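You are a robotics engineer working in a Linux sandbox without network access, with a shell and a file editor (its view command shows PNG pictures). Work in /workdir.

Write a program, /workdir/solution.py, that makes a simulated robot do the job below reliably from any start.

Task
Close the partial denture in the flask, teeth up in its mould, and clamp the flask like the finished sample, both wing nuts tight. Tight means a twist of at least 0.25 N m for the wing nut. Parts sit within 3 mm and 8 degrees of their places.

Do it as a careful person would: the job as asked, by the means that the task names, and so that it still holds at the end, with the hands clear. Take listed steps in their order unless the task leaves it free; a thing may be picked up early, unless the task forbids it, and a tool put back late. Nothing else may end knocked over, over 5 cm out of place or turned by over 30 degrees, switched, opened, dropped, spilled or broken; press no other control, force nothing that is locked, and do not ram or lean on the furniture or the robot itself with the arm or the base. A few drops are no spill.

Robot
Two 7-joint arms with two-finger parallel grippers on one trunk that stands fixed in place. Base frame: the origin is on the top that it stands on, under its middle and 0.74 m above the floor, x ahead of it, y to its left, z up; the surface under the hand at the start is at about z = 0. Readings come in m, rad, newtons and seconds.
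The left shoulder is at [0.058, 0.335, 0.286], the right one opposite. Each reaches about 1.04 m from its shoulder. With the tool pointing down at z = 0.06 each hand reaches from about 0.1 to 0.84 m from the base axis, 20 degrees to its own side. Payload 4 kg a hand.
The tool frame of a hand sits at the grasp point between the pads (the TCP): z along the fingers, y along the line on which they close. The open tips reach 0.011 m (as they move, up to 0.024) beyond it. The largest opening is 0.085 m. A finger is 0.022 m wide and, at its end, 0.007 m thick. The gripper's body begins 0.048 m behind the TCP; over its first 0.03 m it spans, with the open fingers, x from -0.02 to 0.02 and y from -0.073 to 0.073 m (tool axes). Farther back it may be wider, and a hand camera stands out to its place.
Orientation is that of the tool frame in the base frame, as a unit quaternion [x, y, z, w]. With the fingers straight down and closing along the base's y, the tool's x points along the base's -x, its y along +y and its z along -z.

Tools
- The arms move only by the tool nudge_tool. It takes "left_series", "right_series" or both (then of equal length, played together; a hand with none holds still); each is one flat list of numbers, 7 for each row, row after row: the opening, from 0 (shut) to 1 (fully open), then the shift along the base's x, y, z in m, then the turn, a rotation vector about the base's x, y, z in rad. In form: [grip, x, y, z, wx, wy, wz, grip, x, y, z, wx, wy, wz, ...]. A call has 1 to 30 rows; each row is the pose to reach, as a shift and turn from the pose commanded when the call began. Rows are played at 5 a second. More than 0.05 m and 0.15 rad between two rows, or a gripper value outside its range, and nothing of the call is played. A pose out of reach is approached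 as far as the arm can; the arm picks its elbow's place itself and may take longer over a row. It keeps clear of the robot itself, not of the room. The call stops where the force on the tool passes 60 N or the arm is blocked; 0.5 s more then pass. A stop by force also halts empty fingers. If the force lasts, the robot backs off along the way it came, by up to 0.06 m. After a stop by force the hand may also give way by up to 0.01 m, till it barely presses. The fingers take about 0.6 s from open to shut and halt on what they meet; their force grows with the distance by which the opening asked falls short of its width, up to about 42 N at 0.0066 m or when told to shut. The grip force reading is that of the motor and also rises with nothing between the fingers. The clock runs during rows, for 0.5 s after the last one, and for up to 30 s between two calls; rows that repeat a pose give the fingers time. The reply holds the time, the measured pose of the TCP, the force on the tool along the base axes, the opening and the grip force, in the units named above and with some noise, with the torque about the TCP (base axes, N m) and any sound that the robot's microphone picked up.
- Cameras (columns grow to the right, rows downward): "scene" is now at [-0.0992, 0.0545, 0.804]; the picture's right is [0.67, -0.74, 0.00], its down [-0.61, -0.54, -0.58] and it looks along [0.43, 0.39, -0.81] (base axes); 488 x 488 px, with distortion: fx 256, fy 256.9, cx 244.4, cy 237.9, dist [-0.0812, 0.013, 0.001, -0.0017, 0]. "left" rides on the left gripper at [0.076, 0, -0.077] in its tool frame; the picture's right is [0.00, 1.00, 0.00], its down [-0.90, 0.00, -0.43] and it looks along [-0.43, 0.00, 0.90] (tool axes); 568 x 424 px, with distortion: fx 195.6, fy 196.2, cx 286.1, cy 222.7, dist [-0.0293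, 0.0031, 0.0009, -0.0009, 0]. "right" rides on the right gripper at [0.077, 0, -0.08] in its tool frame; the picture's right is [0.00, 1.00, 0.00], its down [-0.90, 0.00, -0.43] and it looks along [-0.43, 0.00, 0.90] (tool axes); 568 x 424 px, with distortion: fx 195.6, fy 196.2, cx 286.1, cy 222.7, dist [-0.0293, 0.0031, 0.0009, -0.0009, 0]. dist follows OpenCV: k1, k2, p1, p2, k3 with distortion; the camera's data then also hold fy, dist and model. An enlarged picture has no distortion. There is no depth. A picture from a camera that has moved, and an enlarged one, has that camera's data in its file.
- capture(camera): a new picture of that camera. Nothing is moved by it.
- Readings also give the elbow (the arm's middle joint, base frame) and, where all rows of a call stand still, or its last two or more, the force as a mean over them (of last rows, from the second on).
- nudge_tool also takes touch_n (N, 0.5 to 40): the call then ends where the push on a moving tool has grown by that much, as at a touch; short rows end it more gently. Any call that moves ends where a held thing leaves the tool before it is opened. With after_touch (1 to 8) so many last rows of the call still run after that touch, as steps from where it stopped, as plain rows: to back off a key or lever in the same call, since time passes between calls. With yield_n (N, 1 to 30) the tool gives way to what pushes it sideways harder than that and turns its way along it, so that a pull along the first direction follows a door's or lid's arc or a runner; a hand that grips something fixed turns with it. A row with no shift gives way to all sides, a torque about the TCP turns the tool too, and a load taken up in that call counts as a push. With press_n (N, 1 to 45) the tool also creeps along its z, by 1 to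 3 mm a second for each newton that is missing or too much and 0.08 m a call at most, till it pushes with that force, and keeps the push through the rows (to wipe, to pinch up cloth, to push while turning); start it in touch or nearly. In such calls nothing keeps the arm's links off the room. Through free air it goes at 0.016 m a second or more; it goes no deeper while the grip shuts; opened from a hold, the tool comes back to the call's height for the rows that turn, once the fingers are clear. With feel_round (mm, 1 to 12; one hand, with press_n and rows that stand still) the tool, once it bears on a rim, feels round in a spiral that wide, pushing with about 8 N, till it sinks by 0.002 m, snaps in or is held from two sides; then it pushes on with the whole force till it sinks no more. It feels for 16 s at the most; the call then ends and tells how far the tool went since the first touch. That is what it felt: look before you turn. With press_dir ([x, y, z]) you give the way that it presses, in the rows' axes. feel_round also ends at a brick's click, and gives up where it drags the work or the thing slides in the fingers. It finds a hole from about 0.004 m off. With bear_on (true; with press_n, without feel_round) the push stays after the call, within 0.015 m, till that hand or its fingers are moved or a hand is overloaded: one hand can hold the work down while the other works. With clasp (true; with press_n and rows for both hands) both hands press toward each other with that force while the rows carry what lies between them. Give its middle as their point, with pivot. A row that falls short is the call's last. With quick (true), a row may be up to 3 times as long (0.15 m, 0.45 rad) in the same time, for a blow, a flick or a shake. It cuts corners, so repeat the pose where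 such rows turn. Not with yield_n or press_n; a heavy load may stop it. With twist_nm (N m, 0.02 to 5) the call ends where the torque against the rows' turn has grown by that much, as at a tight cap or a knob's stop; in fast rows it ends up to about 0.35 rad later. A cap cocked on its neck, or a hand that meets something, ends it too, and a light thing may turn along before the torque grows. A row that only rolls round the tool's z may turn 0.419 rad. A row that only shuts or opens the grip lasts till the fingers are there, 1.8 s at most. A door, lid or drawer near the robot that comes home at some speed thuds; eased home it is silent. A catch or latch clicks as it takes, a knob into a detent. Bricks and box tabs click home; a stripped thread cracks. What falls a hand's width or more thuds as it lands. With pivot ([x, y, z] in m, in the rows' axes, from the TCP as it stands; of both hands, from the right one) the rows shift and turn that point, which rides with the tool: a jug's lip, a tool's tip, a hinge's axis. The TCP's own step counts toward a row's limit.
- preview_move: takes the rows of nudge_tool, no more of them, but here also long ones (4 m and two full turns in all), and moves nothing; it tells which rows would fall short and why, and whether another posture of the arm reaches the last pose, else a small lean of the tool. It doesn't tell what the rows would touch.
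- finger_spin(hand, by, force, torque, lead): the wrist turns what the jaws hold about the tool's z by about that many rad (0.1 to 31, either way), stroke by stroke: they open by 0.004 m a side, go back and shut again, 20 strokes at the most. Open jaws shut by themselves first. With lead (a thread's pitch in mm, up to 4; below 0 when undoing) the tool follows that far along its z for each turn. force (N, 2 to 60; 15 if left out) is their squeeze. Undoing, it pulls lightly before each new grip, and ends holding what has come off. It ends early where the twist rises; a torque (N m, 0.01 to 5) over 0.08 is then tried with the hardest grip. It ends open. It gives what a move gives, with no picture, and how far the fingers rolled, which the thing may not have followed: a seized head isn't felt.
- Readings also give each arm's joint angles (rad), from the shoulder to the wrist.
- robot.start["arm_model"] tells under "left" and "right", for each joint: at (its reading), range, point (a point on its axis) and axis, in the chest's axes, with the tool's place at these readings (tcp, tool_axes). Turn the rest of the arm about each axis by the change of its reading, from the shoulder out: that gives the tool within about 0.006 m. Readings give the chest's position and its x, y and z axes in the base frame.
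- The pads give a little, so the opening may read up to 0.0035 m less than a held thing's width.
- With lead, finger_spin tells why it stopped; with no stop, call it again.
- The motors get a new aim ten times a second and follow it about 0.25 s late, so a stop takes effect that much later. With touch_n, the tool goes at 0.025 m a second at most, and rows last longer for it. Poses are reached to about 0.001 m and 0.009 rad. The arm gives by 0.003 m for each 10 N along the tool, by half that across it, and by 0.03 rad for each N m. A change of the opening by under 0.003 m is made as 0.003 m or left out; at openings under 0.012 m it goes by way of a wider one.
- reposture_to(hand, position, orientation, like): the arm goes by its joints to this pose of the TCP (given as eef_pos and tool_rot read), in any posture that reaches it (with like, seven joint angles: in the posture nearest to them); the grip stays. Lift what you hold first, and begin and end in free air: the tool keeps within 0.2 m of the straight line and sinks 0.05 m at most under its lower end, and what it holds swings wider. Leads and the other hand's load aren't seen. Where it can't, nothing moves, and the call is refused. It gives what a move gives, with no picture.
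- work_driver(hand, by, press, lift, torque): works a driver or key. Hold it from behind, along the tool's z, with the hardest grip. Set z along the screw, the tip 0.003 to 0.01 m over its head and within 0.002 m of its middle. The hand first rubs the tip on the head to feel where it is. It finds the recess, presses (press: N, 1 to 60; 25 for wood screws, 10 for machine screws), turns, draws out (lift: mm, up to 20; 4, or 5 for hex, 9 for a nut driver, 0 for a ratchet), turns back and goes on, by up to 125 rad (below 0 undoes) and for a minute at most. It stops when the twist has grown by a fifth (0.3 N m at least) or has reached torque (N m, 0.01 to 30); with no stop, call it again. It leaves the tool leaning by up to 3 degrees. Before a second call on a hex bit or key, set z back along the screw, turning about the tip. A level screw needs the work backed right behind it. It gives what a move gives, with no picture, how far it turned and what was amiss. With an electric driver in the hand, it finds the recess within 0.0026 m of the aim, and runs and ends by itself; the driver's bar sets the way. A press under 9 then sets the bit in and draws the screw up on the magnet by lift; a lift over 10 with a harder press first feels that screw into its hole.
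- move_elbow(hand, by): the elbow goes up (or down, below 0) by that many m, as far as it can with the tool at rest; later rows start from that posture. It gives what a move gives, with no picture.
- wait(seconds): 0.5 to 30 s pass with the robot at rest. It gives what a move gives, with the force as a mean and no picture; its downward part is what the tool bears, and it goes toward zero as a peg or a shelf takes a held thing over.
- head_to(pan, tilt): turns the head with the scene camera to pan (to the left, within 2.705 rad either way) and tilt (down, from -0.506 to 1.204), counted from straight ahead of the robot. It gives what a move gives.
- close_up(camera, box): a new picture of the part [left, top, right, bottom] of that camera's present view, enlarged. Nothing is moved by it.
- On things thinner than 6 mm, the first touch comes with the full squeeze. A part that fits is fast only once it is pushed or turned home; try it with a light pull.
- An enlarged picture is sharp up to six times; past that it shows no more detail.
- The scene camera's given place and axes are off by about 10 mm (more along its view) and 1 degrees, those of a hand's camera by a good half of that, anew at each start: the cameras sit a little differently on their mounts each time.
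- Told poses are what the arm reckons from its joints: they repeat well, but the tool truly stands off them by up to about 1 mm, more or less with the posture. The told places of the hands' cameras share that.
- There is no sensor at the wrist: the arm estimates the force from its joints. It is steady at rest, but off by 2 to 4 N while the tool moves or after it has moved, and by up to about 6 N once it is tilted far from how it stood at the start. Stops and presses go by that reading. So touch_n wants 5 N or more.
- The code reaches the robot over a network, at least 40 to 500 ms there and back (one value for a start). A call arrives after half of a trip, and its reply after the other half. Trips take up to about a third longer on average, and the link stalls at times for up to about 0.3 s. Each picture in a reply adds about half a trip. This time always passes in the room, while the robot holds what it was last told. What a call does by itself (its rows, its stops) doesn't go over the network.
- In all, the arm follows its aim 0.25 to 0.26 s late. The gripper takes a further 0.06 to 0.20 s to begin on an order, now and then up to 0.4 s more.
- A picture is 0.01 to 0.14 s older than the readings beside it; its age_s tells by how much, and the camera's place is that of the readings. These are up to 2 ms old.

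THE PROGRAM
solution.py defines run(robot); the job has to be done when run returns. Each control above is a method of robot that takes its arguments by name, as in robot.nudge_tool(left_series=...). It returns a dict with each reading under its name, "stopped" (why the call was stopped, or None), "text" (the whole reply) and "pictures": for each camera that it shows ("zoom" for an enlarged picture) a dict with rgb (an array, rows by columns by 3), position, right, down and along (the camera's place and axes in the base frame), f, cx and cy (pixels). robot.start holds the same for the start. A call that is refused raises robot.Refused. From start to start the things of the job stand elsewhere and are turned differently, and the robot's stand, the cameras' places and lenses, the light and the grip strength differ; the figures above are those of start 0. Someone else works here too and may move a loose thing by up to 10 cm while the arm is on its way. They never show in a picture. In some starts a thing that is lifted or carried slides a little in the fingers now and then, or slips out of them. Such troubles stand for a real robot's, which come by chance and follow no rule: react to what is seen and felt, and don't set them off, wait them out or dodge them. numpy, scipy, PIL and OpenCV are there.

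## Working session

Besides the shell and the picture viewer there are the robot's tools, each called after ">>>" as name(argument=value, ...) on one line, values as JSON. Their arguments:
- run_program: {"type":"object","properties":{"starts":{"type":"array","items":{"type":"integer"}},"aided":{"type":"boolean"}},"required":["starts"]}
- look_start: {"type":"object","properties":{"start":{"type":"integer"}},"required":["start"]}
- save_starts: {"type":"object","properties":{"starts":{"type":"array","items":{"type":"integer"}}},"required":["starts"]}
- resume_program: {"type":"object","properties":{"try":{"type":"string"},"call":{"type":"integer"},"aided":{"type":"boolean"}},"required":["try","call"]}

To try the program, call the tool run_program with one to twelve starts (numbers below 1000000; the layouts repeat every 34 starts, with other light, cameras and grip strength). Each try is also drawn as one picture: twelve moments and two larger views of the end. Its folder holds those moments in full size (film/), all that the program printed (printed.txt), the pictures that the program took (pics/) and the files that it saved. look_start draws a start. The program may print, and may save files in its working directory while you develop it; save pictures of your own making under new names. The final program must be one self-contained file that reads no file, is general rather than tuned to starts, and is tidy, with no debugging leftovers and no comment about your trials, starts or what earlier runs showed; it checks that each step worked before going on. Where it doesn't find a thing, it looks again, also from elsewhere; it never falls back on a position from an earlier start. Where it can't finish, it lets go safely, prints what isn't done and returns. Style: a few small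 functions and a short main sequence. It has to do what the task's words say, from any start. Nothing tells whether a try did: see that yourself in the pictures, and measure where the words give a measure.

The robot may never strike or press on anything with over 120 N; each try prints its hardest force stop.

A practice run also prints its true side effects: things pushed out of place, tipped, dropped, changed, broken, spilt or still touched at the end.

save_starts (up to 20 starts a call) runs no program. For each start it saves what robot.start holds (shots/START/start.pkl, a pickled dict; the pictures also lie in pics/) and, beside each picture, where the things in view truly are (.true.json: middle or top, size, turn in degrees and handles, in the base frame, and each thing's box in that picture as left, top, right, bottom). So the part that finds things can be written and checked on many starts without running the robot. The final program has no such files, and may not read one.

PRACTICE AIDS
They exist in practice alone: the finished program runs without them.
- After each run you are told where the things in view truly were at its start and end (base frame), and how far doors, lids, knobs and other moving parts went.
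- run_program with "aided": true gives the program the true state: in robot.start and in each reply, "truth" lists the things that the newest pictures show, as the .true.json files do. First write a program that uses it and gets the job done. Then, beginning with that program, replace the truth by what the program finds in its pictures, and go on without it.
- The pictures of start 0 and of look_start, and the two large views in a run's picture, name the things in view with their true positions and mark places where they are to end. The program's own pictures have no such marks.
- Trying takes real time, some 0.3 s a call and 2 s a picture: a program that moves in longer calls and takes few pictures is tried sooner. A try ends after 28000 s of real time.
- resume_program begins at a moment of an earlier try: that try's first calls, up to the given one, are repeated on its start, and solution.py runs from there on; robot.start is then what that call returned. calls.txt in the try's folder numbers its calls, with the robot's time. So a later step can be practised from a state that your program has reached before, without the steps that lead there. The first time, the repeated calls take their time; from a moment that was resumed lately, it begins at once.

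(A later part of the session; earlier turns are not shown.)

View /workdir/runs/057_start2002/film.png

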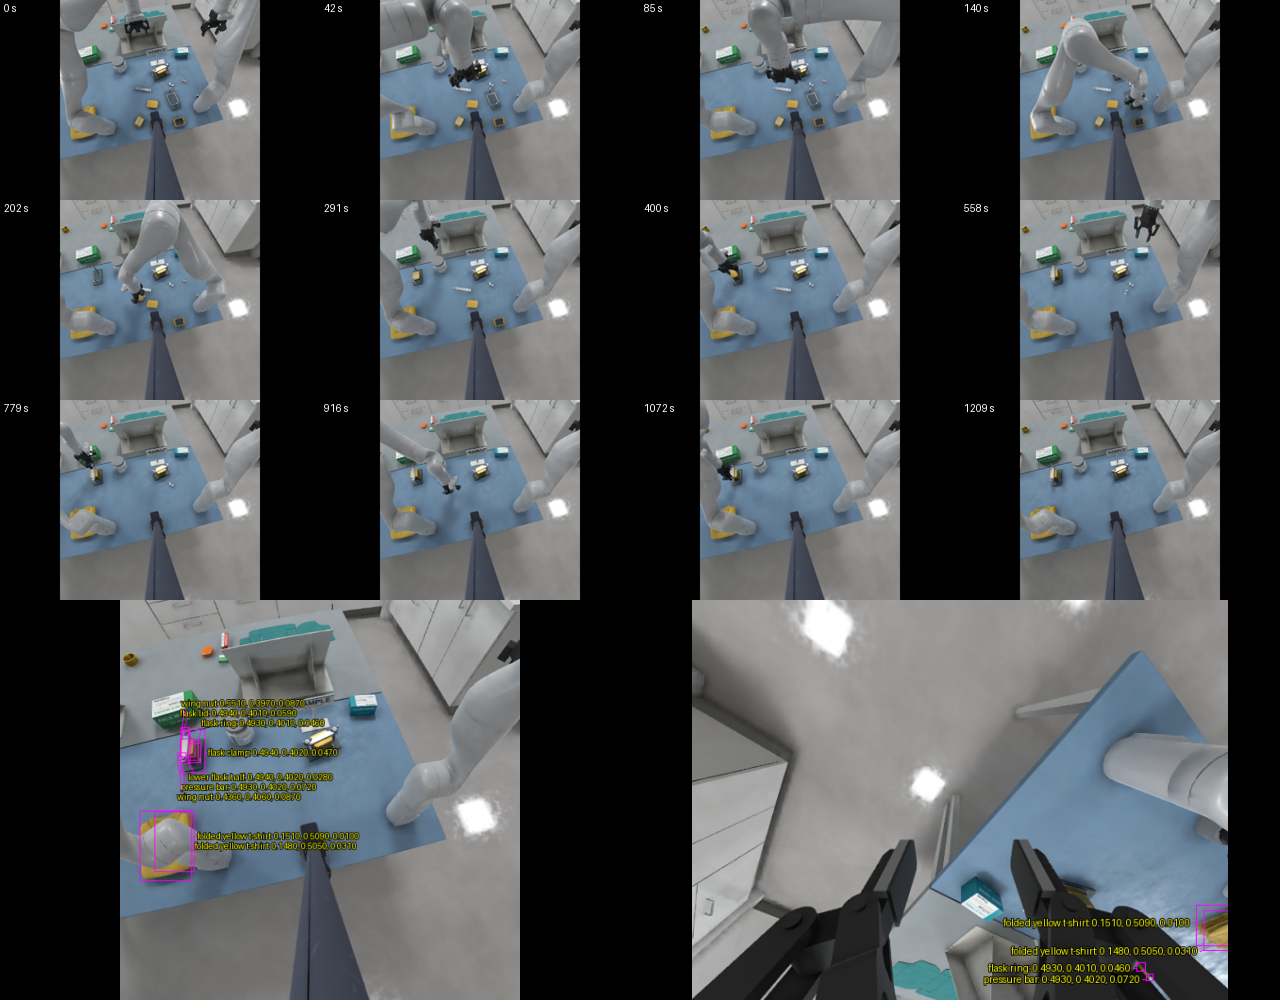

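View /workdir/runs/057_start2008/film.png

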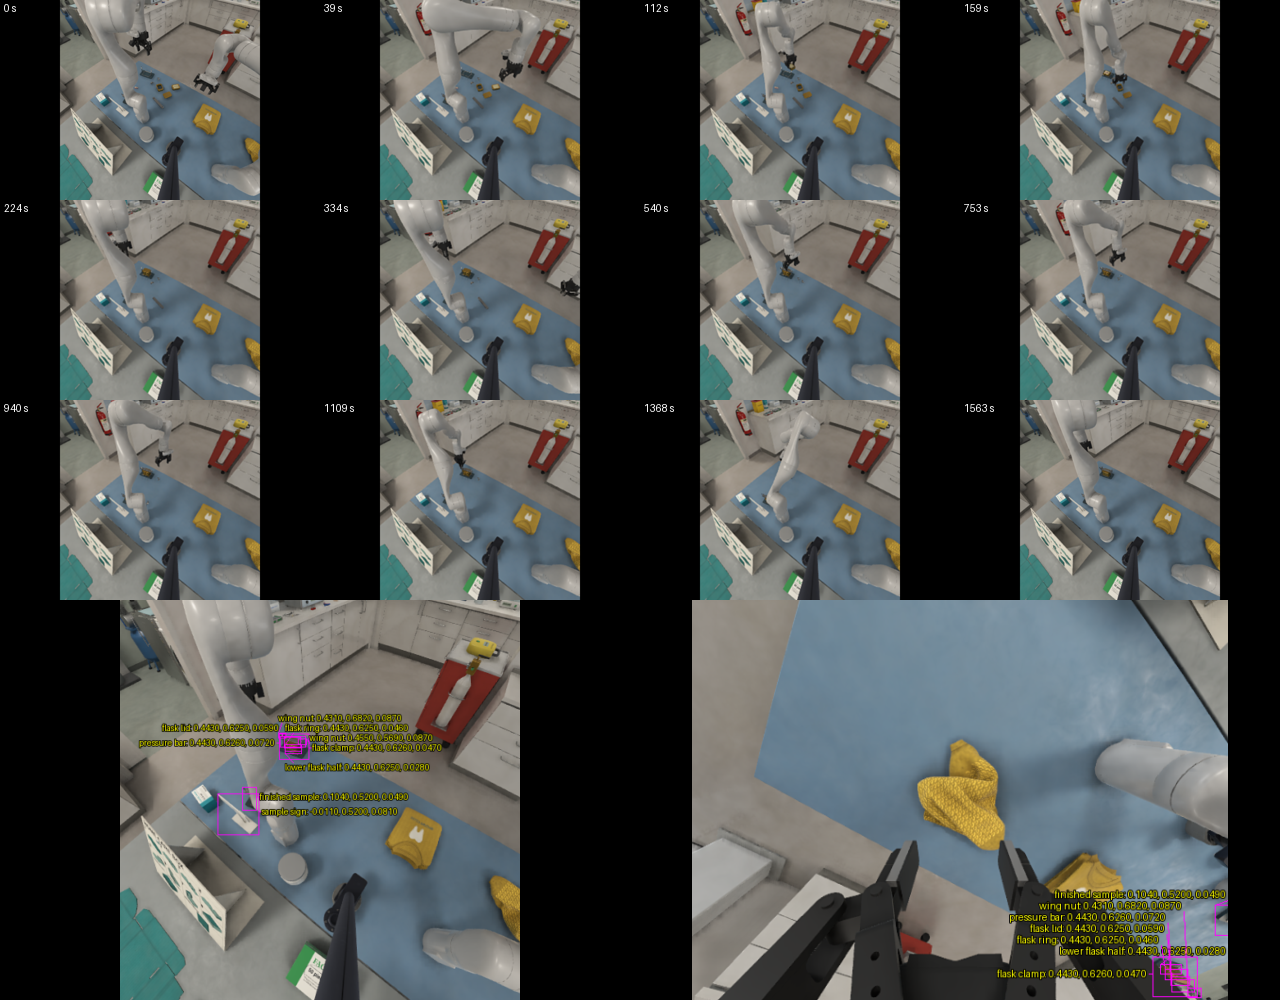

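>>> run_program(starts=[2012,2013,2014,2015,2016,2017,2018,2019,2020,2021,2022], aided=false)

```text
start 2012: the program ran to its end; ended at 1300 s after 686 calls; force stops 0; side effects: none; picture: runs/058_start2012/film.png
truly, at the start (base frame, m): flask clamp middle [0.423, 0.483, 0.047], turned 83.0 degrees; lower flask half middle [0.446, 0.309, 0.016], turned 18.0 degrees; partial denture middle [0.497, 0.697, 0.008], turned -89.0 degrees; flask ring middle [0.286, 0.585, 0.012], turned 111.0 degrees; flask lid middle [0.201, 0.312, 0.008], turned 111.0 degrees; pressure bar middle [0.281, 0.316, 0.005], turned 91.0 degrees; wing nut middle [0.524, 0.585, 0.009], turned 116.0 degrees; wing nut middle [0.525, 0.455, 0.009], turned -3.0 degrees; folded yellow t-shirt middle [0.402, -0.155, 0.031], turned 91.0 degrees; finished sample middle [0.154, 0.47, 0.049], turned 105.0 degrees; folded yellow t-shirt middle [0.399, -0.159, 0.01], turned 89.0 degrees; sample sign middle [0.039, 0.47, 0.081], turned 90.0 degrees
truly, at the end (base frame, m): flask clamp middle [0.423, 0.483, 0.047], turned 83.0 degrees; lower flask half middle [0.423, 0.483, 0.028], turned 83.0 degrees; partial denture middle [0.424, 0.483, 0.037], turned 82.0 degrees; flask ring middle [0.423, 0.483, 0.046], turned 83.0 degrees; flask lid middle [0.423, 0.482, 0.059], turned 83.0 degrees; pressure bar middle [0.423, 0.483, 0.072], turned 83.0 degrees; wing nut middle [0.43, 0.541, 0.087], turned 116.0 degrees; wing nut middle [0.416, 0.426, 0.087], turned -65.0 degrees; finished sample middle [0.154, 0.47, 0.049], turned 105.0 degrees; sample sign middle [0.039, 0.47, 0.081], turned 90.0 degrees; gauze box middle [0.004, 0.69, 0.03], turned 81.0 degrees
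truly, parts that move: teal box right back ear turns from 90 (shut) to 0 (open) degrees: 0 at the start, 0 to 0 on the way, 0 at the end; teal box right lid wing turns from 90 (shut) to 0 (open) degrees: 0 at the start, 0 to 0 on the way, 0 at the end; teal box right side turns from 90 (shut) to 0 (open) degrees: -0 at the start, -0 to -0 on the way, -0 at the end
Trouble: the flask lid slipped out of the fingers
Trouble: the flask lid slipped out of the fingers
The denture is closed in the flask, and both wing nuts are tight.

start 2013: the program ran to its end; ended at 907 s after 608 calls; force stops 0; side effects: none; picture: runs/058_start2013/film.png
truly, at the start (base frame, m): flask clamp middle [0.37, 0.39, 0.047], turned 86.0 degrees; lower flask half middle [0.504, 0.294, 0.016], turned 6.0 degrees; partial denture middle [0.524, 0.674, 0.008], turned -92.0 degrees; flask ring middle [0.294, 0.788, 0.012], turned -1.0 degrees; flask lid middle [0.444, 0.549, 0.008], turned 52.0 degrees; pressure bar middle [0.229, 0.485, 0.005], turned 121.0 degrees; wing nut middle [0.378, 0.669, 0.009], turned -109.0 degrees; wing nut middle [0.469, 0.453, 0.009], turned -17.0 degrees; folded yellow t-shirt middle [0.352, -0.105, 0.031], turned 91.0 degrees; folded yellow t-shirt middle [0.349, -0.109, 0.01], turned 89.0 degrees; finished sample middle [0.104, 0.52, 0.049], turned 105.0 degrees
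truly, at the end (base frame, m): flask clamp middle [0.368, 0.39, 0.047], turned 85.0 degrees; lower flask half middle [0.368, 0.39, 0.028], turned 85.0 degrees; partial denture middle [0.368, 0.389, 0.037], turned 85.0 degrees; flask ring middle [0.368, 0.389, 0.046], turned 85.0 degrees; flask lid middle [0.369, 0.39, 0.059], turned 85.0 degrees; pressure bar middle [0.368, 0.389, 0.072], turned 85.0 degrees; wing nut middle [0.373, 0.448, 0.087], turned 123.0 degrees; wing nut middle [0.363, 0.332, 0.087], turned -54.0 degrees; finished sample middle [0.104, 0.52, 0.049], turned 105.0 degrees; sample sign middle [-0.011, 0.52, 0.081], turned 90.0 degrees
truly, parts that move: teal box right back ear turns from 90 (shut) to 0 (open) degrees: 0 at the start, 0 to 0 on the way, 0 at the end
Trouble: the fingers did not close on the denture
The denture is closed in the flask, and both wing nuts are tight.

start 2014: the program ran to its end; ended at 1281 s after 754 calls; force stops 0; side effects: none; picture: runs/058_start2014/film.png
truly, at the start (base frame, m): flask clamp middle [0.226, -0.392, 0.047], turned -17.0 degrees; lower flask half middle [0.036, -0.192, 0.016], turned -96.0 degrees; partial denture middle [0.241, -0.573, 0.008], turned 138.0 degrees; flask ring middle [0.325, -0.275, 0.012], turned 66.0 degrees; flask lid middle [0.199, -0.237, 0.008], turned 42.0 degrees; pressure bar middle [0.247, -0.133, 0.005], turned -43.0 degrees; wing nut middle [0.348, -0.608, 0.009], turned 49.0 degrees; wing nut middle [0.417, -0.387, 0.009], turned -13.0 degrees; sample sign middle [0.517, -0.077, 0.081], turned -45.0 degrees; finished sample middle [0.436, -0.158, 0.049], turned -30.0 degrees; pumice tub middle [0.315, 0.16, 0.05], turned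 -25.0 degrees
truly, at the end (base frame, m): flask clamp middle [0.322, -0.492, 0.047], turned 46.0 degrees; lower flask half middle [0.322, -0.492, 0.028], turned -134.0 degrees; partial denture middle [0.321, -0.491, 0.039], turned 40.0 degrees; flask ring middle [0.325, -0.275, 0.012], turned 66.0 degrees; flask lid middle [0.199, -0.237, 0.008], turned 42.0 degrees; pressure bar middle [0.247, -0.133, 0.005], turned -43.0 degrees; wing nut middle [0.348, -0.608, 0.009], turned 49.0 degrees; wing nut middle [0.417, -0.387, 0.009], turned -13.0 degrees; mask box middle [0.262, 0.488, 0.04], turned 139.0 degrees
Trouble: the lower flask half slipped out of the fingers
Trouble: the lower flask half is not where it was
Trouble: the lower flask half slipped out of the fingers
Trouble: the lower flask half lies otherwise than it seemed
Trouble: the right hand was held up on its way
Trouble: the right hand was held up on its way
Trouble: the right hand was held up on its way
Trouble: the right hand was held up on its way
Trouble: the right hand was held up on its way
Trouble: the denture does not sit right
Trouble: the denture does not sit right
Trouble: the denture does not sit right
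Trouble: the denture does not go into its place
Trouble: the denture does not sit right
Stopped, as the denture does not sit right. Not done: the denture is not in its place; the flask ring is not in its place; the flask lid is not in its place; the pressure bar is not in its place; the wing nut is not in its place; the wing nut is not in its place

start 2015: the program ran to its end; ended at 975 s after 660 calls; force stops 1, the hardest at 60 N; side effects: none; picture: runs/058_start2015/film.png
truly, at the start (base frame, m): flask clamp middle [0.423, -0.396, 0.047], turned 1.0 degrees; lower flask half middle [0.223, -0.029, 0.016], turned 103.0 degrees; partial denture middle [0.4, -0.629, 0.008], turned -155.0 degrees; flask ring middle [0.253, -0.435, 0.012], turned 36.0 degrees; flask lid middle [0.34, -0.261, 0.008], turned 130.0 degrees; pressure bar middle [0.141, -0.141, 0.005], turned -65.0 degrees; wing nut middle [0.309, -0.514, 0.009], turned -78.0 degrees; wing nut middle [0.178, -0.31, 0.009], turned 111.0 degrees; sample sign middle [0.517, -0.077, 0.081], turned -45.0 degrees; finished sample middle [0.436, -0.158, 0.049], turned -30.0 degrees; gauze box middle [0.697, -0.208, 0.03], turned -54.0 degrees; pumice tub middle [0.315, 0.16, 0.05], turned -25.0 degrees
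truly, at the end (base frame, m): flask clamp middle [0.423, -0.395, 0.047], turned 1.0 degrees; lower flask half middle [0.423, -0.395, 0.028], turned 1.0 degrees; flask ring middle [0.423, -0.395, 0.046], turned -179.0 degrees; flask lid middle [0.424, -0.395, 0.059], turned -179.0 degrees; pressure bar middle [0.424, -0.396, 0.072], turned -179.0 degrees; wing nut middle [0.365, -0.396, 0.087], turned -133.0 degrees; wing nut middle [0.481, -0.394, 0.087], turned -143.0 degrees; mask box middle [0.262, 0.488, 0.04], turned 139.0 degrees
truly, parts that move: teal box right side turns from 90 (shut) to 0 (open) degrees: -0 at the start, -0 to -0 on the way, -0 at the end; teal box inner wall turns from 90 (shut) to 0 (open) degrees: -0 at the start, -0 to -0 on the way, -0 at the end; teal box wall top turns from 90 (shut) to 0 (open) degrees: -0 at the start, -0 to -0 on the way, -0 at the end; teal box front wall turns from 90 (shut) to 0 (open) degrees: -0 at the start, -0 to -0 on the way, -0 at the end
Trouble: the right hand was held up on its way
Trouble: the wing nut slipped out of the fingers
Trouble: the wing nut slipped out of the fingers
The denture is closed in the flask, and both wing nuts are tight.

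start 2016: the program ran to its end; ended at 1116 s after 656 calls; force stops 0; side effects: none; picture: runs/058_start2016/film.png
truly, at the start (base frame, m): flask clamp middle [0.284, 0.552, 0.047], turned -143.0 degrees; lower flask half middle [0.504, 0.569, 0.016], turned -22.0 degrees; partial denture middle [0.172, 0.67, 0.008], turned 59.0 degrees; flask ring middle [0.409, 0.748, 0.012], turned -148.0 degrees; flask lid middle [0.474, 0.306, 0.008], turned -76.0 degrees; pressure bar middle [0.332, 0.37, 0.005], turned 96.0 degrees; wing nut middle [0.407, 0.492, 0.009], turned 135.0 degrees; wing nut middle [0.498, 0.723, 0.009], turned -19.0 degrees; folded yellow t-shirt middle [0.352, -0.105, 0.031], turned 91.0 degrees; folded yellow t-shirt middle [0.349, -0.109, 0.01], turned 89.0 degrees; gauze box middle [-0.046, 0.74, 0.03], turned 81.0 degrees; finished sample middle [0.104, 0.52, 0.049], turned 105.0 degrees; sample sign middle [-0.011, 0.52, 0.081], turned 90.0 degrees
truly, at the end (base frame, m): flask clamp middle [0.296, 0.567, 0.047], turned -84.0 degrees; lower flask half middle [0.295, 0.567, 0.028], turned 97.0 degrees; partial denture middle [0.296, 0.567, 0.037], turned 97.0 degrees; flask ring middle [0.295, 0.566, 0.046], turned -83.0 degrees; flask lid middle [0.295, 0.566, 0.059], turned 97.0 degrees; pressure bar middle [0.295, 0.566, 0.072], turned 96.0 degrees; wing nut middle [0.289, 0.625, 0.087], turned 127.0 degrees; wing nut middle [0.302, 0.509, 0.087], turned -39.0 degrees; finished sample middle [0.104, 0.52, 0.049], turned 105.0 degrees; sample sign middle [-0.011, 0.52, 0.081], turned 90.0 degrees
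truly, parts that move: teal box right back ear turns from 90 (shut) to 0 (open) degrees: 0 at the start, 0 to 0 on the way, 0 at the end
Trouble: the clamp slipped out of the fingers
Trouble: the wing nut slipped out of the fingers
The denture is closed in the flask, and both wing nuts are tight.

start 2017: the program ran to its end; ended at 840 s after 491 calls; force stops 0; side effects: none; picture: runs/058_start2017/film.png
truly, at the start (base frame, m): flask clamp middle [0.457, 0.628, 0.047], turned -158.0 degrees; lower flask half middle [0.515, 0.279, 0.016], turned 166.0 degrees; partial denture middle [0.201, 0.579, 0.008], turned -138.0 degrees; flask ring middle [0.292, 0.689, 0.012], turned 55.0 degrees; flask lid middle [0.371, 0.306, 0.008], turned -77.0 degrees; pressure bar middle [0.333, 0.437, 0.005], turned 62.0 degrees; wing nut middle [0.454, 0.769, 0.009], turned 26.0 degrees; wing nut middle [0.528, 0.417, 0.009], turned 84.0 degrees; folded yellow t-shirt middle [0.352, -0.105, 0.031], turned 91.0 degrees; folded yellow t-shirt middle [0.349, -0.109, 0.01], turned 89.0 degrees
truly, at the end (base frame, m): flask clamp middle [0.433, 0.614, 0.047], turned -159.0 degrees; lower flask half middle [0.433, 0.614, 0.028], turned -159.0 degrees; partial denture middle [0.433, 0.614, 0.038], turned -160.0 degrees; flask ring middle [0.433, 0.614, 0.046], turned 21.0 degrees; flask lid middle [0.433, 0.615, 0.06], turned 21.0 degrees; pressure bar middle [0.434, 0.614, 0.087], turned 21.0 degrees; wing nut middle [0.454, 0.769, 0.009], turned 26.0 degrees; wing nut middle [0.528, 0.417, 0.009], turned 84.0 degrees; finished sample middle [0.104, 0.52, 0.049], turned 105.0 degrees; sample sign middle [-0.011, 0.52, 0.081], turned 90.0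 degrees
truly, parts that move: teal box right back ear turns from 90 (shut) to 0 (open) degrees: 0 at the start, 0 to 0 on the way, 0 at the end
Trouble: the pressure bar slipped out of the fingers
Trouble: the pressure bar slipped out of the fingers
Trouble: the pressure bar slipped out of the fingers
Trouble: the pressure bar slipped out of the fingers
Trouble: the pressure bar slipped out of the fingers
Trouble: the pressure bar slipped out of the fingers
Trouble: the pressure bar slipped out of the fingers
Trouble: the pressure bar slipped out of the fingers
Trouble: the pressure bar slipped out of the fingers
Trouble: the pressure bar slipped out of the fingers
Stopped, as the pressure bar slipped out of the fingers. Not done: the pressure bar is not in its place; the wing nut is not in its place; the wing nut is not in its place

start 2018: the program ran to its end; ended at 1036 s after 603 calls; force stops 0; side effects: none; picture: runs/058_start2018/film.png
truly, at the start (base frame, m): flask clamp middle [0.347, 0.722, 0.047], turned -138.0 degrees; lower flask half middle [0.428, 0.243, 0.016], turned 123.0 degrees; partial denture middle [0.462, 0.358, 0.008], turned -166.0 degrees; flask ring middle [0.484, 0.478, 0.012], turned -34.0 degrees; flask lid middle [0.372, 0.504, 0.008], turned 115.0 degrees; pressure bar middle [0.252, 0.311, 0.005], turned 61.0 degrees; wing nut middle [0.326, 0.592, 0.009], turned -142.0 degrees; wing nut middle [0.289, 0.459, 0.009], turned -155.0 degrees; folded yellow t-shirt middle [0.352, -0.105, 0.031], turned 91.0 degrees; folded yellow t-shirt middle [0.349, -0.109, 0.01], turned 89.0 degrees; finished sample middle [0.104, 0.52, 0.049], turned 105.0 degrees
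truly, at the end (base frame, m): flask clamp middle [0.344, 0.724, 0.047], turned -140.0 degrees; lower flask half middle [0.344, 0.724, 0.028], turned -140.0 degrees; partial denture middle [0.344, 0.724, 0.037], turned -140.0 degrees; flask ring middle [0.344, 0.724, 0.046], turned 40.0 degrees; flask lid middle [0.344, 0.724, 0.059], turned 40.0 degrees; pressure bar middle [0.344, 0.724, 0.072], turned 40.0 degrees; wing nut middle [0.389, 0.761, 0.087], turned 86.0 degrees; wing nut middle [0.3, 0.686, 0.087], turned 84.0 degrees; finished sample middle [0.104, 0.52, 0.049], turned 105.0 degrees; sample sign middle [-0.011, 0.52, 0.081], turned 90.0 degrees
truly, parts that move: teal box right back ear turns from 90 (shut) to 0 (open) degrees: 0 at the start, 0 to 0 on the way, 0 at the end
Trouble: the wing nut is not where it was
The denture is closed in the flask, and both wing nuts are tight.

start 2019: the program ran to its end; ended at 1035 s after 683 calls; force stops 0; side effects: none; picture: runs/058_start2019/film.png
truly, at the start (base frame, m): flask clamp middle [0.191, -0.438, 0.047], turned -149.0 degrees; lower flask half middle [0.344, -0.32, 0.016], turned -160.0 degrees; partial denture middle [0.221, -0.61, 0.008], turned 31.0 degrees; flask ring middle [0.289, -0.528, 0.012], turned 18.0 degrees; flask lid middle [0.116, -0.217, 0.008], turned 135.0 degrees; pressure bar middle [0.21, -0.189, 0.005], turned -39.0 degrees; wing nut middle [0.367, -0.436, 0.009], turned -127.0 degrees; wing nut middle [0.396, -0.538, 0.009], turned -84.0 degrees; sample sign middle [0.482, -0.112, 0.081], turned -45.0 degrees; finished sample middle [0.4, -0.194, 0.049], turned -30.0 degrees; gauze box middle [0.662, -0.243, 0.03], turned -54.0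 degrees; pumice tub middle [0.28, 0.124, 0.05], turned -25.0 degrees
truly, at the end (base frame, m): flask clamp middle [0.486, -0.43, 0.047], turned -180.0 degrees; lower flask half middle [0.486, -0.43, 0.028], turned -180.0 degrees; flask ring middle [0.486, -0.43, 0.046], turned 0.0 degrees; flask lid middle [0.486, -0.43, 0.059], turned 0.0 degrees; pressure bar middle [0.486, -0.43, 0.072], turned -180.0 degrees; wing nut middle [0.544, -0.43, 0.087], turned -133.0 degrees; wing nut middle [0.428, -0.43, 0.087], turned -159.0 degrees; mask box middle [0.226, 0.453, 0.04], turned 139.0 degrees
truly, parts that move: teal box right front ear turns from 90 (shut) to 0 (open) degrees: -0 at the start, -0 to -0 on the way, -0 at the end; teal box right side turns from 90 (shut) to 0 (open) degrees: -0 at the start, -0 to -0 on the way, -0 at the end; teal box inner wall turns from 90 (shut) to 0 (open) degrees: -0 at the start, -0 to -0 on the way, -0 at the end; teal box wall top turns from 90 (shut) to 0 (open) degrees: -0 at the start, -0 to -0 on the way, -0 at the end; teal box front wall turns from 90 (shut) to 0 (open) degrees: -0 at the start, -0 to -0 on the way, -0 at the end
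Trouble: the flask ring slipped out of the fingers
The denture is closed in the flask, and both wing nuts are tight.

start 2020: the program ran to its end; ended at 1388 s after 883 calls; force stops 0; side effects: none; picture: runs/058_start2020/film.png
truly, at the start (base frame, m): flask clamp middle [0.433, 0.522, 0.047], turned -119.0 degrees; lower flask half middle [0.477, 0.279, 0.016], turned 92.0 degrees; partial denture middle [0.577, 0.644, 0.008], turned -73.0 degrees; flask ring middle [0.561, 0.736, 0.012], turned -102.0 degrees; flask lid middle [0.187, 0.312, 0.008], turned 151.0 degrees; pressure bar middle [0.282, 0.324, 0.005], turned 104.0 degrees; wing nut middle [0.297, 0.65, 0.009], turned 141.0 degrees; wing nut middle [0.539, 0.498, 0.009], turned -71.0 degrees; folded yellow t-shirt middle [0.402, -0.155, 0.031], turned 91.0 degrees; folded yellow t-shirt middle [0.399, -0.159, 0.01], turned 89.0 degrees; finished sample middle [0.154, 0.47, 0.049], turned 105.0 degrees; pumice tub middle [0.014, 0.16, 0.05], turned 110.0 degrees
truly, at the end (base frame, m): flask clamp middle [0.431, 0.524, 0.047], turned -118.0 degrees; lower flask half middle [0.43, 0.524, 0.028], turned -117.0 degrees; partial denture middle [0.43, 0.524, 0.037], turned -117.0 degrees; flask ring middle [0.431, 0.524, 0.046], turned -117.0 degrees; flask lid middle [0.431, 0.524, 0.059], turned 63.0 degrees; pressure bar middle [0.431, 0.524, 0.072], turned 62.0 degrees; wing nut middle [0.458, 0.575, 0.087], turned -72.0 degrees; wing nut middle [0.404, 0.473, 0.087], turned -74.0 degrees; finished sample middle [0.154, 0.47, 0.049], turned 105.0 degrees; sample sign middle [0.039, 0.47, 0.081], turned 90.0 degrees; gauze box middle [0.004, 0.69, 0.03],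 turned 81.0 degrees
Trouble: the denture does not sit right
Trouble: the flask lid slipped out of the fingers
Trouble: the flask lid slipped out of the fingers
Trouble: the wing nut slipped out of the fingers
Trouble: the wing nut slipped out of the fingers
Trouble: the wing nut is not where it was
Trouble: the wing nut slipped out of the fingers
The denture is closed in the flask, and both wing nuts are tight.

start 2021: the program ran to its end; ended at 1083 s after 647 calls; force stops 0; side effects: none; picture: runs/058_start2021/film.png
truly, at the start (base frame, m): flask clamp middle [0.264, 0.528, 0.047], turned 121.0 degrees; lower flask half middle [0.387, 0.331, 0.016], turned -55.0 degrees; partial denture middle [0.432, 0.646, 0.008], turned 148.0 degrees; flask ring middle [0.384, 0.722, 0.012], turned -87.0 degrees; flask lid middle [0.239, 0.346, 0.008], turned -165.0 degrees; pressure bar middle [0.149, 0.444, 0.005], turned 84.0 degrees; wing nut middle [0.256, 0.727, 0.009], turned -146.0 degrees; wing nut middle [0.176, 0.746, 0.009], turned 131.0 degrees; gauze box middle [-0.146, 0.74, 0.03], turned 81.0 degrees; folded yellow t-shirt middle [0.252, -0.105, 0.031], turned 91.0 degrees; folded yellow t-shirt middle [0.249, -0.109, 0.01], turned 89.0 degrees; finished sample middle [0.004, 0.52, 0.049], turned 105.0 degrees; sample sign middle [-0.111, 0.52, 0.081], turned 90.0 degrees
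truly, at the end (base frame, m): flask clamp middle [0.262, 0.526, 0.047], turned 119.0 degrees; lower flask half middle [0.263, 0.526, 0.028], turned 119.0 degrees; partial denture middle [0.263, 0.525, 0.037], turned 119.0 degrees; flask ring middle [0.263, 0.526, 0.046], turned -61.0 degrees; flask lid middle [0.264, 0.526, 0.059], turned -61.0 degrees; pressure bar middle [0.262, 0.526, 0.072], turned 119.0 degrees; wing nut middle [0.234, 0.577, 0.087], turned 164.0 degrees; wing nut middle [0.29, 0.475, 0.087], turned -15.0 degrees; finished sample middle [0.004, 0.52, 0.049], turned 105.0 degrees
truly, parts that move: teal box right back ear turns from 90 (shut) to 0 (open) degrees: 0 at the start, 0 to 0 on the way, 0 at the end; teal box right side turns from 90 (shut) to 0 (open) degrees: -0 at the start, -0 to -0 on the way, -0 at the end; teal box right lid wing turns from 90 (shut) to 0 (open) degrees: 0 at the start, 0 to 0 on the way, 0 at the end; teal box right front ear turns from 90 (shut) to 0 (open) degrees: -0 at the start, -0 to -0 on the way, -0 at the end
The denture is closed in the flask, and both wing nuts are tight.

start 2022: the program ran to its end; ended at 844 s after 617 calls; force stops 0; side effects: none; picture: runs/058_start2022/film.png
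truly, at the start (base frame, m): flask clamp middle [0.463, 0.277, 0.047], turned -65.0 degrees; lower flask half middle [0.486, 0.424, 0.016], turned 179.0 degrees; partial denture middle [0.397, 0.743, 0.008], turned 9.0 degrees; flask ring middle [0.378, 0.647, 0.012], turned -63.0 degrees; flask lid middle [0.347, 0.43, 0.008], turned -91.0 degrees; pressure bar middle [0.244, 0.454, 0.005], turned 113.0 degrees; wing nut middle [0.482, 0.665, 0.009], turned -60.0 degrees; wing nut middle [0.27, 0.67, 0.009], turned 151.0 degrees; folded yellow t-shirt middle [0.352, -0.105, 0.031], turned 91.0 degrees; folded yellow t-shirt middle [0.349, -0.109, 0.01], turned 89.0 degrees; finished sample middle [0.104, 0.52, 0.049], turned 105.0 degrees
truly, at the end (base frame, m): flask clamp middle [0.462, 0.28, 0.047], turned -65.0 degrees; lower flask half middle [0.462, 0.281, 0.028], turned 115.0 degrees; partial denture middle [0.462, 0.281, 0.037], turned 115.0 degrees; flask ring middle [0.462, 0.28, 0.046], turned 115.0 degrees; flask lid middle [0.462, 0.28, 0.059], turned 115.0 degrees; pressure bar middle [0.462, 0.28, 0.072], turned -65.0 degrees; wing nut middle [0.438, 0.333, 0.087], turned -33.0 degrees; wing nut middle [0.486, 0.227, 0.087], turned -30.0 degrees; finished sample middle [0.104, 0.52, 0.049], turned 105.0 degrees; sample sign middle [-0.011, 0.52, 0.081], turned 90.0 degrees
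truly, parts that move: teal box right back ear turns from 90 (shut) to 0 (open) degrees: 0 at the start, 0 to 0 on the way, 0 at the end
The denture is closed in the flask, and both wing nuts are tight.
```

```bash
cd /workdir; for d in runs/058_start2014 runs/058_start2017; do ls $d; ls $d/pics | wc -l; ls $d/pics | tail -4; head -5 $d/calls.txt | cut -c1-200; done; cat dev/mont.py
```

```text
calls.txt
film
film.png
pics
printed.txt
solution.py
362
796_zoom.json
796_zoom.png
802_zoom.json
802_zoom.png
1 0.3 s preview_move
2 5.2 s nudge_tool
3 10.4 s nudge_tool
4 13.1 s nudge_tool
5 13.5 s preview_move
calls.txt
film
film.png
pics
printed.txt
solution.py
316
524_zoom.json
524_zoom.png
529_zoom.json
529_zoom.png
1 0.2 s preview_move
2 2.9 s nudge_tool
3 3.0 s preview_move
4 7.6 s nudge_tool
5 12.2 s nudge_tool
import sys,cv2,numpy as np
def mont(files,out,cols,scale=1.0,labels=None):
    ims=[cv2.imread(f) if isinstance(f,str) else f for f in files]
    ims=[cv2.resize(i,None,fx=scale,fy=scale,interpolation=cv2.INTER_AREA if scale<1 else cv2.INTER_CUBIC) for i in ims]
    h=max(i.shape[0] for i in ims); w=max(i.shape[1] for i in ims)
    rows=(len(ims)+cols-1)//cols
    M=np.zeros((rows*h,cols*w,3),np.uint8)
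    for k,i in enumerate(ims):
        r,c=divmod(k,cols); M[r*h:r*h+i.shape[0],c*w:c*w+i.shape[1]]=i
        if labels: cv2.putText(M,str(labels[k]),(c*w+4,r*h+16),0,0.5,(0,255,255),1)
    cv2.imwrite(out,M)
if __name__=='__main__':
    out=sys.argv[1]; cols=int(sys.argv[2]); sc=float(sys.argv[3]); mont(sys.argv[4:],out,cols,sc,[f.split('/')[-1] for f in sys.argv[4:]])
```

View /workdir/runs/058_start2017/film.png

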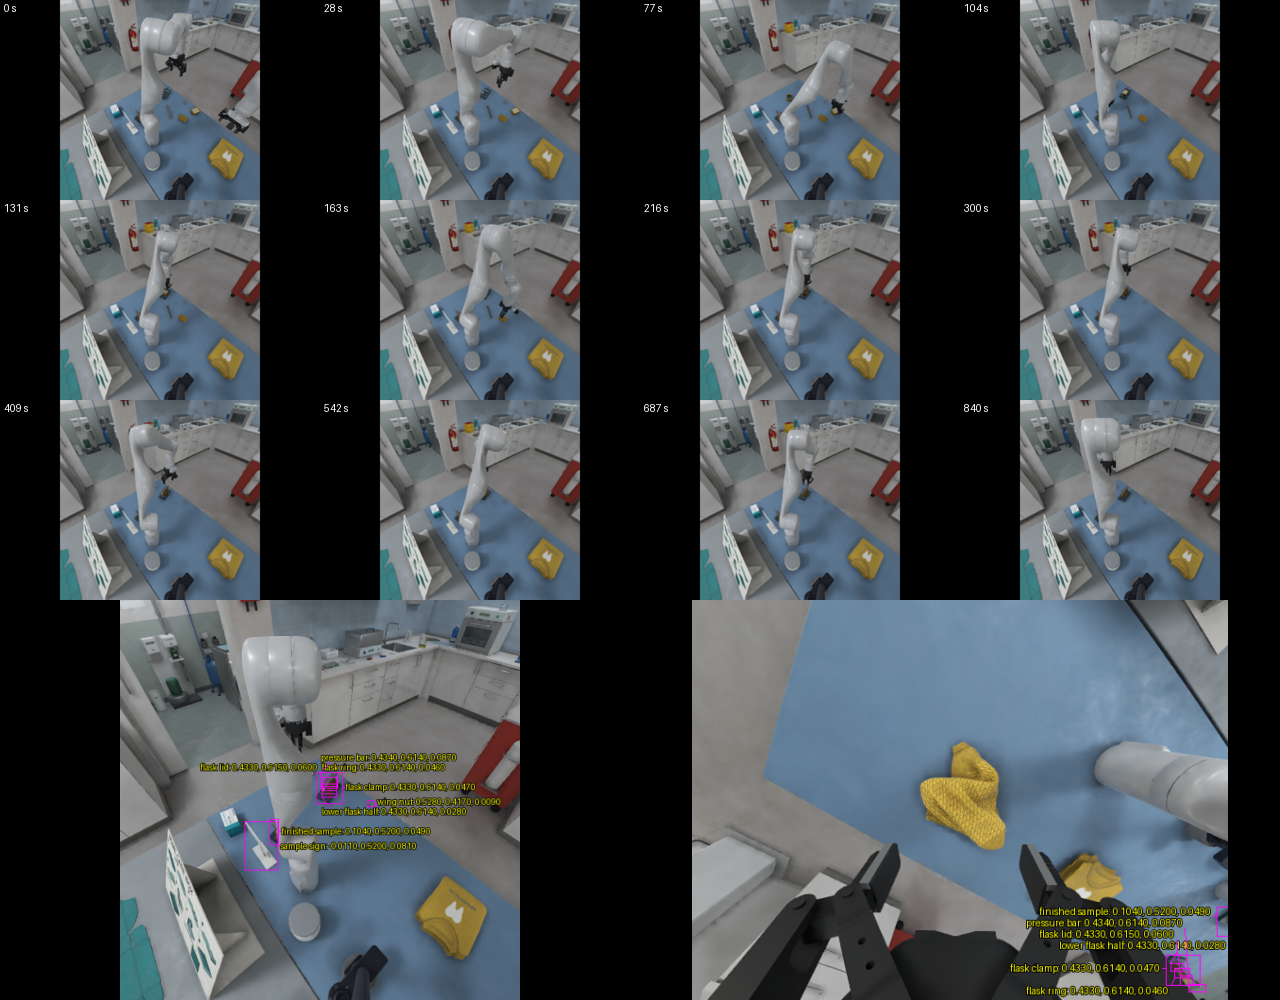

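```bash
cd /workdir && d=runs/058_start2017; grep close_up $d/calls.txt | awk '$2>165{printf "%s@%s ",$1,$2}'; echo; d=runs/058_start2014; grep close_up $d/calls.txt | awk '$2>85{printf "%s@%s ",$1,$2}'; ls runs/058_start2017/pics | grep -v zoom | head
```

```text
139@169.9 143@176.2 148@182.5 153@188.3 158@192.1 164@199.1 168@203.8 173@208.5 185@224.9 188@229.1 191@233.2 194@237.4 200@274.4 201@274.7 206@281.0 214@291.9 217@296.0 220@300.1 223@304.3 229@340.7 230@341.0 236@348.1 243@357.4 244@357.4 245@357.5 246@357.6 247@357.7 248@357.8 251@360.9 252@361.0 253@361.1 254@361.2 255@361.3 256@361.4 259@366.2 262@370.4 265@374.5 268@378.7 274@414.3 275@414.6 281@421.6 289@432.5 292@436.7 295@440.8 298@445.0 304@481.4 305@481.7 311@488.9 319@499.7 322@503.9 325@508.0 328@512.1 334@548.6 335@548.9 341@556.0 348@565.1 349@565.2 350@565.3 351@565.4 352@565.5 353@565.5 356@568.7 357@568.8 358@568.9 359@568.9 360@569.0 361@569.1 364@574.0 367@578.1 370@582.3 373@586.4 379@622.3 380@622.6 386@629.8 394@640.5 397@644.6 400@648.8 403@652.9 409@687.4 410@687.7 414@693.0 422@703.8 425@708.0 428@712.1 431@716.3 437@752.0 438@752.3 442@757.6 449@767.3 450@767.4 451@767.5 452@767.5 453@767.6 454@767.7 457@770.9 458@770.9 459@771.0 460@771.1 461@771.2 462@771.3 465@776.2 468@780.4 471@784.5 474@788.6 480@824.9 481@825.1 485@830.4 
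70@88.0 71@88.6 72@89.2 73@89.9 74@90.5 75@91.1 78@95.3 79@95.9 80@96.4 81@97.0 82@97.5 83@98.1 89@132.4 101@152.8 110@173.0 124@197.6 127@202.9 130@208.3 136@236.3 157@279.9 164@291.9 167@297.2 170@302.5 173@307.9 179@338.1 184@346.3 193@361.5 196@366.9 199@372.2 202@377.5 205@412.6 208@418.0 211@423.3 214@428.6 225@487.9 233@502.3 252@543.2 258@552.7 263@562.5 268@572.1 274@581.0 279@587.9 288@599.1 298@617.7 306@632.8 307@633.5 308@634.1 309@634.8 310@635.4 311@635.9 314@640.2 315@640.8 316@641.3 317@641.9 318@642.4 319@643.0 325@653.9 335@672.1 345@689.1 363@721.3 369@730.6 374@740.6 379@749.5 387@760.4 393@768.5 399@777.0 405@785.3 413@796.0 421@807.0 427@815.3 433@825.1 434@825.7 435@826.2 436@826.8 437@827.4 438@827.9 441@832.3 442@832.8 443@833.4 444@833.9 445@834.5 446@835.0 452@847.4 468@872.0 474@881.3 478@887.6 481@894.0 489@905.0 496@914.8 502@923.2 508@931.7 515@941.7 521@950.0 527@958.4 535@971.6 536@972.6 542@982.2 546@987.5 549@993.8 557@1004.4 565@1015.3 573@1026.3 581@1037.1 588@1046.8 596@1057.6 602@1066.3 609@1074.2 610@1075.0 616@1084.4 620@1089.8 624@1097.4 632@1108.1 639@1117.5 645@1125.6 653@1136.6 661@1147.2 668@1157.0 683@1181.8 684@1182.4 685@1183.0 686@1183.5 687@1184.1 688@1184.7 691@1189.0 692@1189.7 693@1190.2 694@1190.8 695@1191.5 696@1192.0 701@1201.1 707@1210.5 711@1217.4 714@1223.6 721@1233.0 729@1243.9 736@1253.5 744@1264.5 750@1272.8 000_left.json
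000_left.png
000_right.json
000_right.png
000_scene.json
000_scene.png
```

```bash
cd /workdir && p=runs/058_start2017/pics; python dev/mont.py /tmp/m1.png 4 0.6 $p/{164,168,173,185,188,191,194,200,201,206,214,217}_zoom.png; sed -n 160,215p runs/058_start2017/calls.txt | tr '\n' ';'
```

```text
160 195.9 s nudge_tool;161 196.9 s nudge_tool;162 197.9 s nudge_tool;163 199.0 s nudge_tool;164 199.1 s close_up;165 200.5 s nudge_tool;166 200.6 s preview_move;167 203.8 s nudge_tool;168 203.8 s close_up;169 205.4 s nudge_tool;170 206.6 s nudge_tool;171 207.5 s nudge_tool;172 208.5 s nudge_tool;173 208.5 s close_up;174 210.0 s nudge_tool;175 210.9 s nudge_tool;176 212.8 s nudge_tool;177 214.5 s nudge_tool;178 215.6 s nudge_tool;179 216.7 s nudge_tool;180 217.9 s nudge_tool;181 218.0 s preview_move;182 222.6 s nudge_tool;183 223.3 s nudge_tool;184 224.9 s nudge_tool;185 224.9 s close_up;186 225.1 s preview_move;187 229.0 s nudge_tool;188 229.1 s close_up;189 229.2 s preview_move;190 233.2 s nudge_tool;191 233.2 s close_up;192 233.3 s preview_move;193 237.3 s nudge_tool;194 237.4 s close_up;195 267.5 s preview_move;196 267.6 s preview_move;197 267.7 s preview_move;198 272.8 s nudge_tool;199 274.4 s nudge_tool;200 274.4 s close_up;201 274.7 s close_up;202 276.7 s nudge_tool;203 278.6 s nudge_tool;204 279.6 s nudge_tool;205 280.9 s nudge_tool;206 281.0 s close_up;207 282.5 s nudge_tool;208 283.7 s nudge_tool;209 284.8 s nudge_tool;210 284.9 s preview_move;211 289.5 s nudge_tool;212 290.3 s nudge_tool;213 291.8 s nudge_tool;214 291.9 s close_up;215 292.0 s preview_move;[ WARN:0@0.016] global loadsave.cpp:275 findDecoder imread_('runs/058_start2017/pics/168_zoom.png'): can't open/read file: check file path/integrity
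[ WARN:0@0.016] global loadsave.cpp:275 findDecoder imread_('runs/058_start2017/pics/173_zoom.png'): can't open/read file: check file path/integrity
[ WARN:0@0.016] global loadsave.cpp:275 findDecoder imread_('runs/058_start2017/pics/185_zoom.png'): can't open/read file: check file path/integrity
[ WARN:0@0.016] global loadsave.cpp:275 findDecoder imread_('runs/058_start2017/pics/188_zoom.png'): can't open/read file: check file path/integrity
[ WARN:0@0.016] global loadsave.cpp:275 findDecoder imread_('runs/058_start2017/pics/191_zoom.png'): can't open/read file: check file path/integrity
[ WARN:0@0.016] global loadsave.cpp:275 findDecoder imread_('runs/058_start2017/pics/194_zoom.png'): can't open/read file: check file path/integrity
[ WARN:0@0.016] global loadsave.cpp:275 findDecoder imread_('runs/058_start2017/pics/200_zoom.png'): can't open/read file: check file path/integrity
[ WARN:0@0.016] global loadsave.cpp:275 findDecoder imread_('runs/058_start2017/pics/201_zoom.png'): can't open/read file: check file path/integrity
[ WARN:0@0.016] global loadsave.cpp:275 findDecoder imread_('runs/058_start2017/pics/206_zoom.png'): can't open/read file: check file path/integrity
Traceback (most recent call last):
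  File "/workdir/dev/mont.py", line 13, in <module>
    out=sys.argv[1]; cols=int(sys.argv[2]); sc=float(sys.argv[3]); mont(sys.argv[4:],out,cols,sc,[f.split('/')[-1] for f in sys.argv[4:]])
                                                                   ~~~~^^^^^^^^^^^^^^^^^^^^^^^^^^^^^^^^^^^^^^^^^^^^^^^^^^^^^^^^^^^^^^^^^^^
  File "/workdir/dev/mont.py", line 4, in mont
    ims=[cv2.resize(i,None,fx=scale,fy=scale,interpolation=cv2.INTER_AREA if scale<1 else cv2.INTER_CUBIC) for i in ims]
         ~~~~~~~~~~^^^^^^^^^^^^^^^^^^^^^^^^^^^^^^^^^^^^^^^^^^^^^^^^^^^^^^^^^^^^^^^^^^^^^^^^^^^^^^^^^^^^^^^
cv2.error: OpenCV(4.12.0) /io/opencv/modules/imgproc/src/resize.cpp:4208: error: (-215:Assertion failed) !ssize.empty() in function 'resize'
```

View /tmp/m1.png

```text
The path /tmp/m1.png does not exist. Please provide a valid path.
```

```bash
cd /workdir && ls runs/058_start2017/pics | grep png | sed 's/_zoom.png//' | tr '\n' ' '; echo; ls runs/058_start2014/pics | grep png | sed 's/_zoom.png//' | tr '\n' ' '; cat runs/058_start2017/pics/529_zoom.json
```

```text
000_left.png 000_right.png 000_scene.png 013 015 017 018 019 020 021 022 026 027 028 029 030 031 034 035 036 037 038 039 043 044 045 046 047 048 051 052 053 054 055 056 065 071 077 083 089 095 102 107 113 120 125 130 134 140 147 153 159 164 170 175 181 187 192 197 210 214 217 220 227 228 233 242 245 249 252 259 260 266 274 275 276 277 278 279 282 283 284 285 286 287 290 293 297 300 307 308 314 323 326 329 332 339 340 346 354 358 361 364 371 372 378 385 386 387 388 389 390 393 394 395 396 397 398 402 405 408 411 418 419 425 433 436 439 443 450 451 455 463 466 469 472 479 480 484 491 492 493 494 495 496 499 500 501 502 503 504 507 510 514 517 523 524 529 
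000_left.png 000_right.png 000_scene.png 014 016 018 020 021 022 023 024 028 029 030 031 032 033 042 044 047 048 049 050 051 052 056 057 058 059 060 061 065 066 067 068 069 070 074 075 076 077 078 079 083 084 085 086 087 088 092 093 094 095 096 097 105 119 130 146 150 153 160 184 191 195 198 201 208 214 223 227 230 233 237 240 243 246 259 267 287 294 299 304 311 316 325 336 344 345 346 347 348 349 353 354 355 356 357 358 364 375 385 404 410 415 421 429 435 441 447 456 464 470 476 477 478 479 480 481 485 486 487 488 489 490 496 512 519 523 526 534 541 547 554 561 567 573 581 582 589 593 596 604 612 621 629 636 644 650 657 658 665 669 673 681 688 694 702 711 718 733 734 735 736 737 738 741 742 743 744 745 746 752 758 762 765 772 780 787 796 802 {"position": [0.5217, 0.65, 0.1776], "right": [0.3558, -0.9345, 0.0021], "down": [-0.7753, -0.2939, 0.5591], "along": [-0.5218, -0.2006, -0.8292], "f": 330.7, "cx": 296.0, "cy": 164.6, "age_s": 0.043}
```

```bash
cd /workdir && p=runs/058_start2017/pics; python dev/mont.py /tmp/m1.png 4 0.6 $p/{187,192,197,210,214,217,220,227,228,233,242,245}_zoom.png
```

```text
(no output)
```

View /tmp/m1.png

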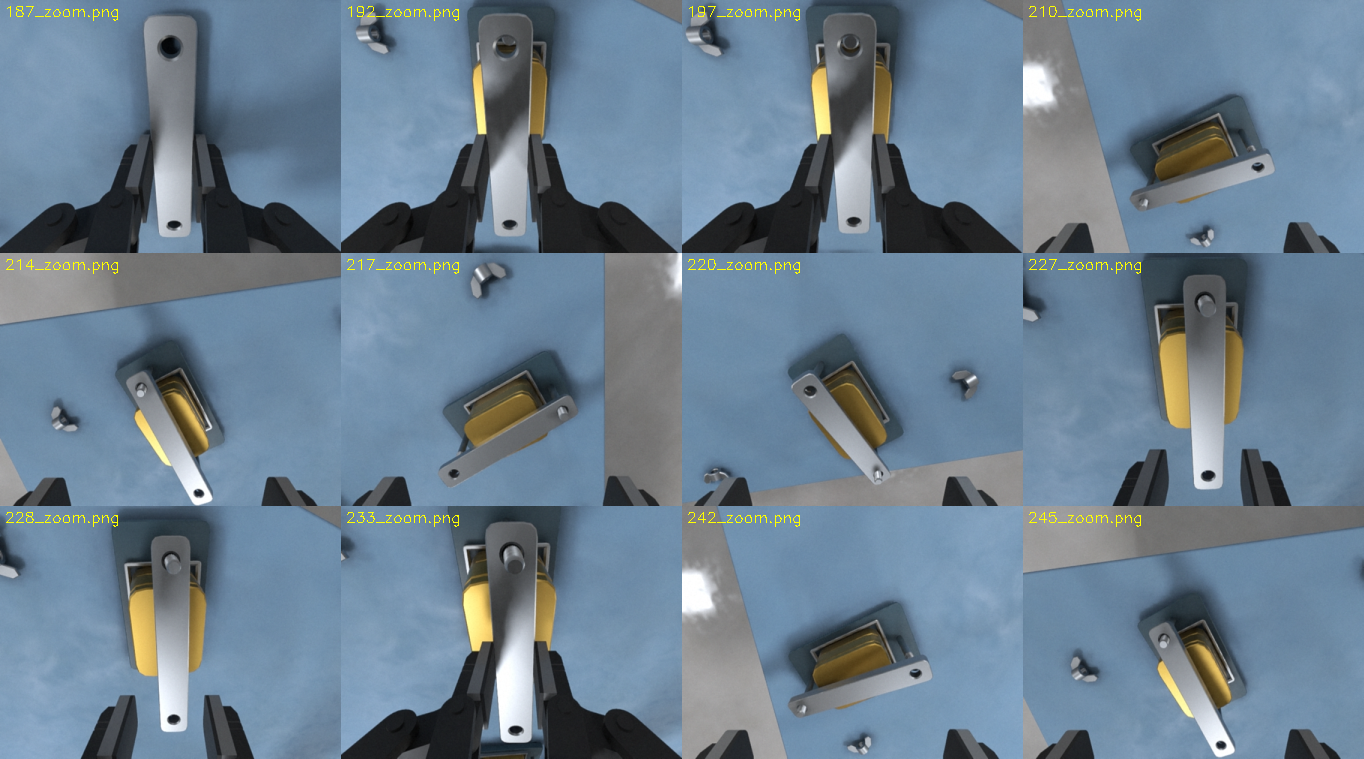

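```bash
cd /workdir && p=runs/058_start2014/pics; python dev/mont.py /tmp/m1.png 5 0.5 $p/{259,267,287,294,299,304,311,316,325,336,364,375,385,404,410,415,421,429,496,512}_zoom.png
```

```text
(no output)
```

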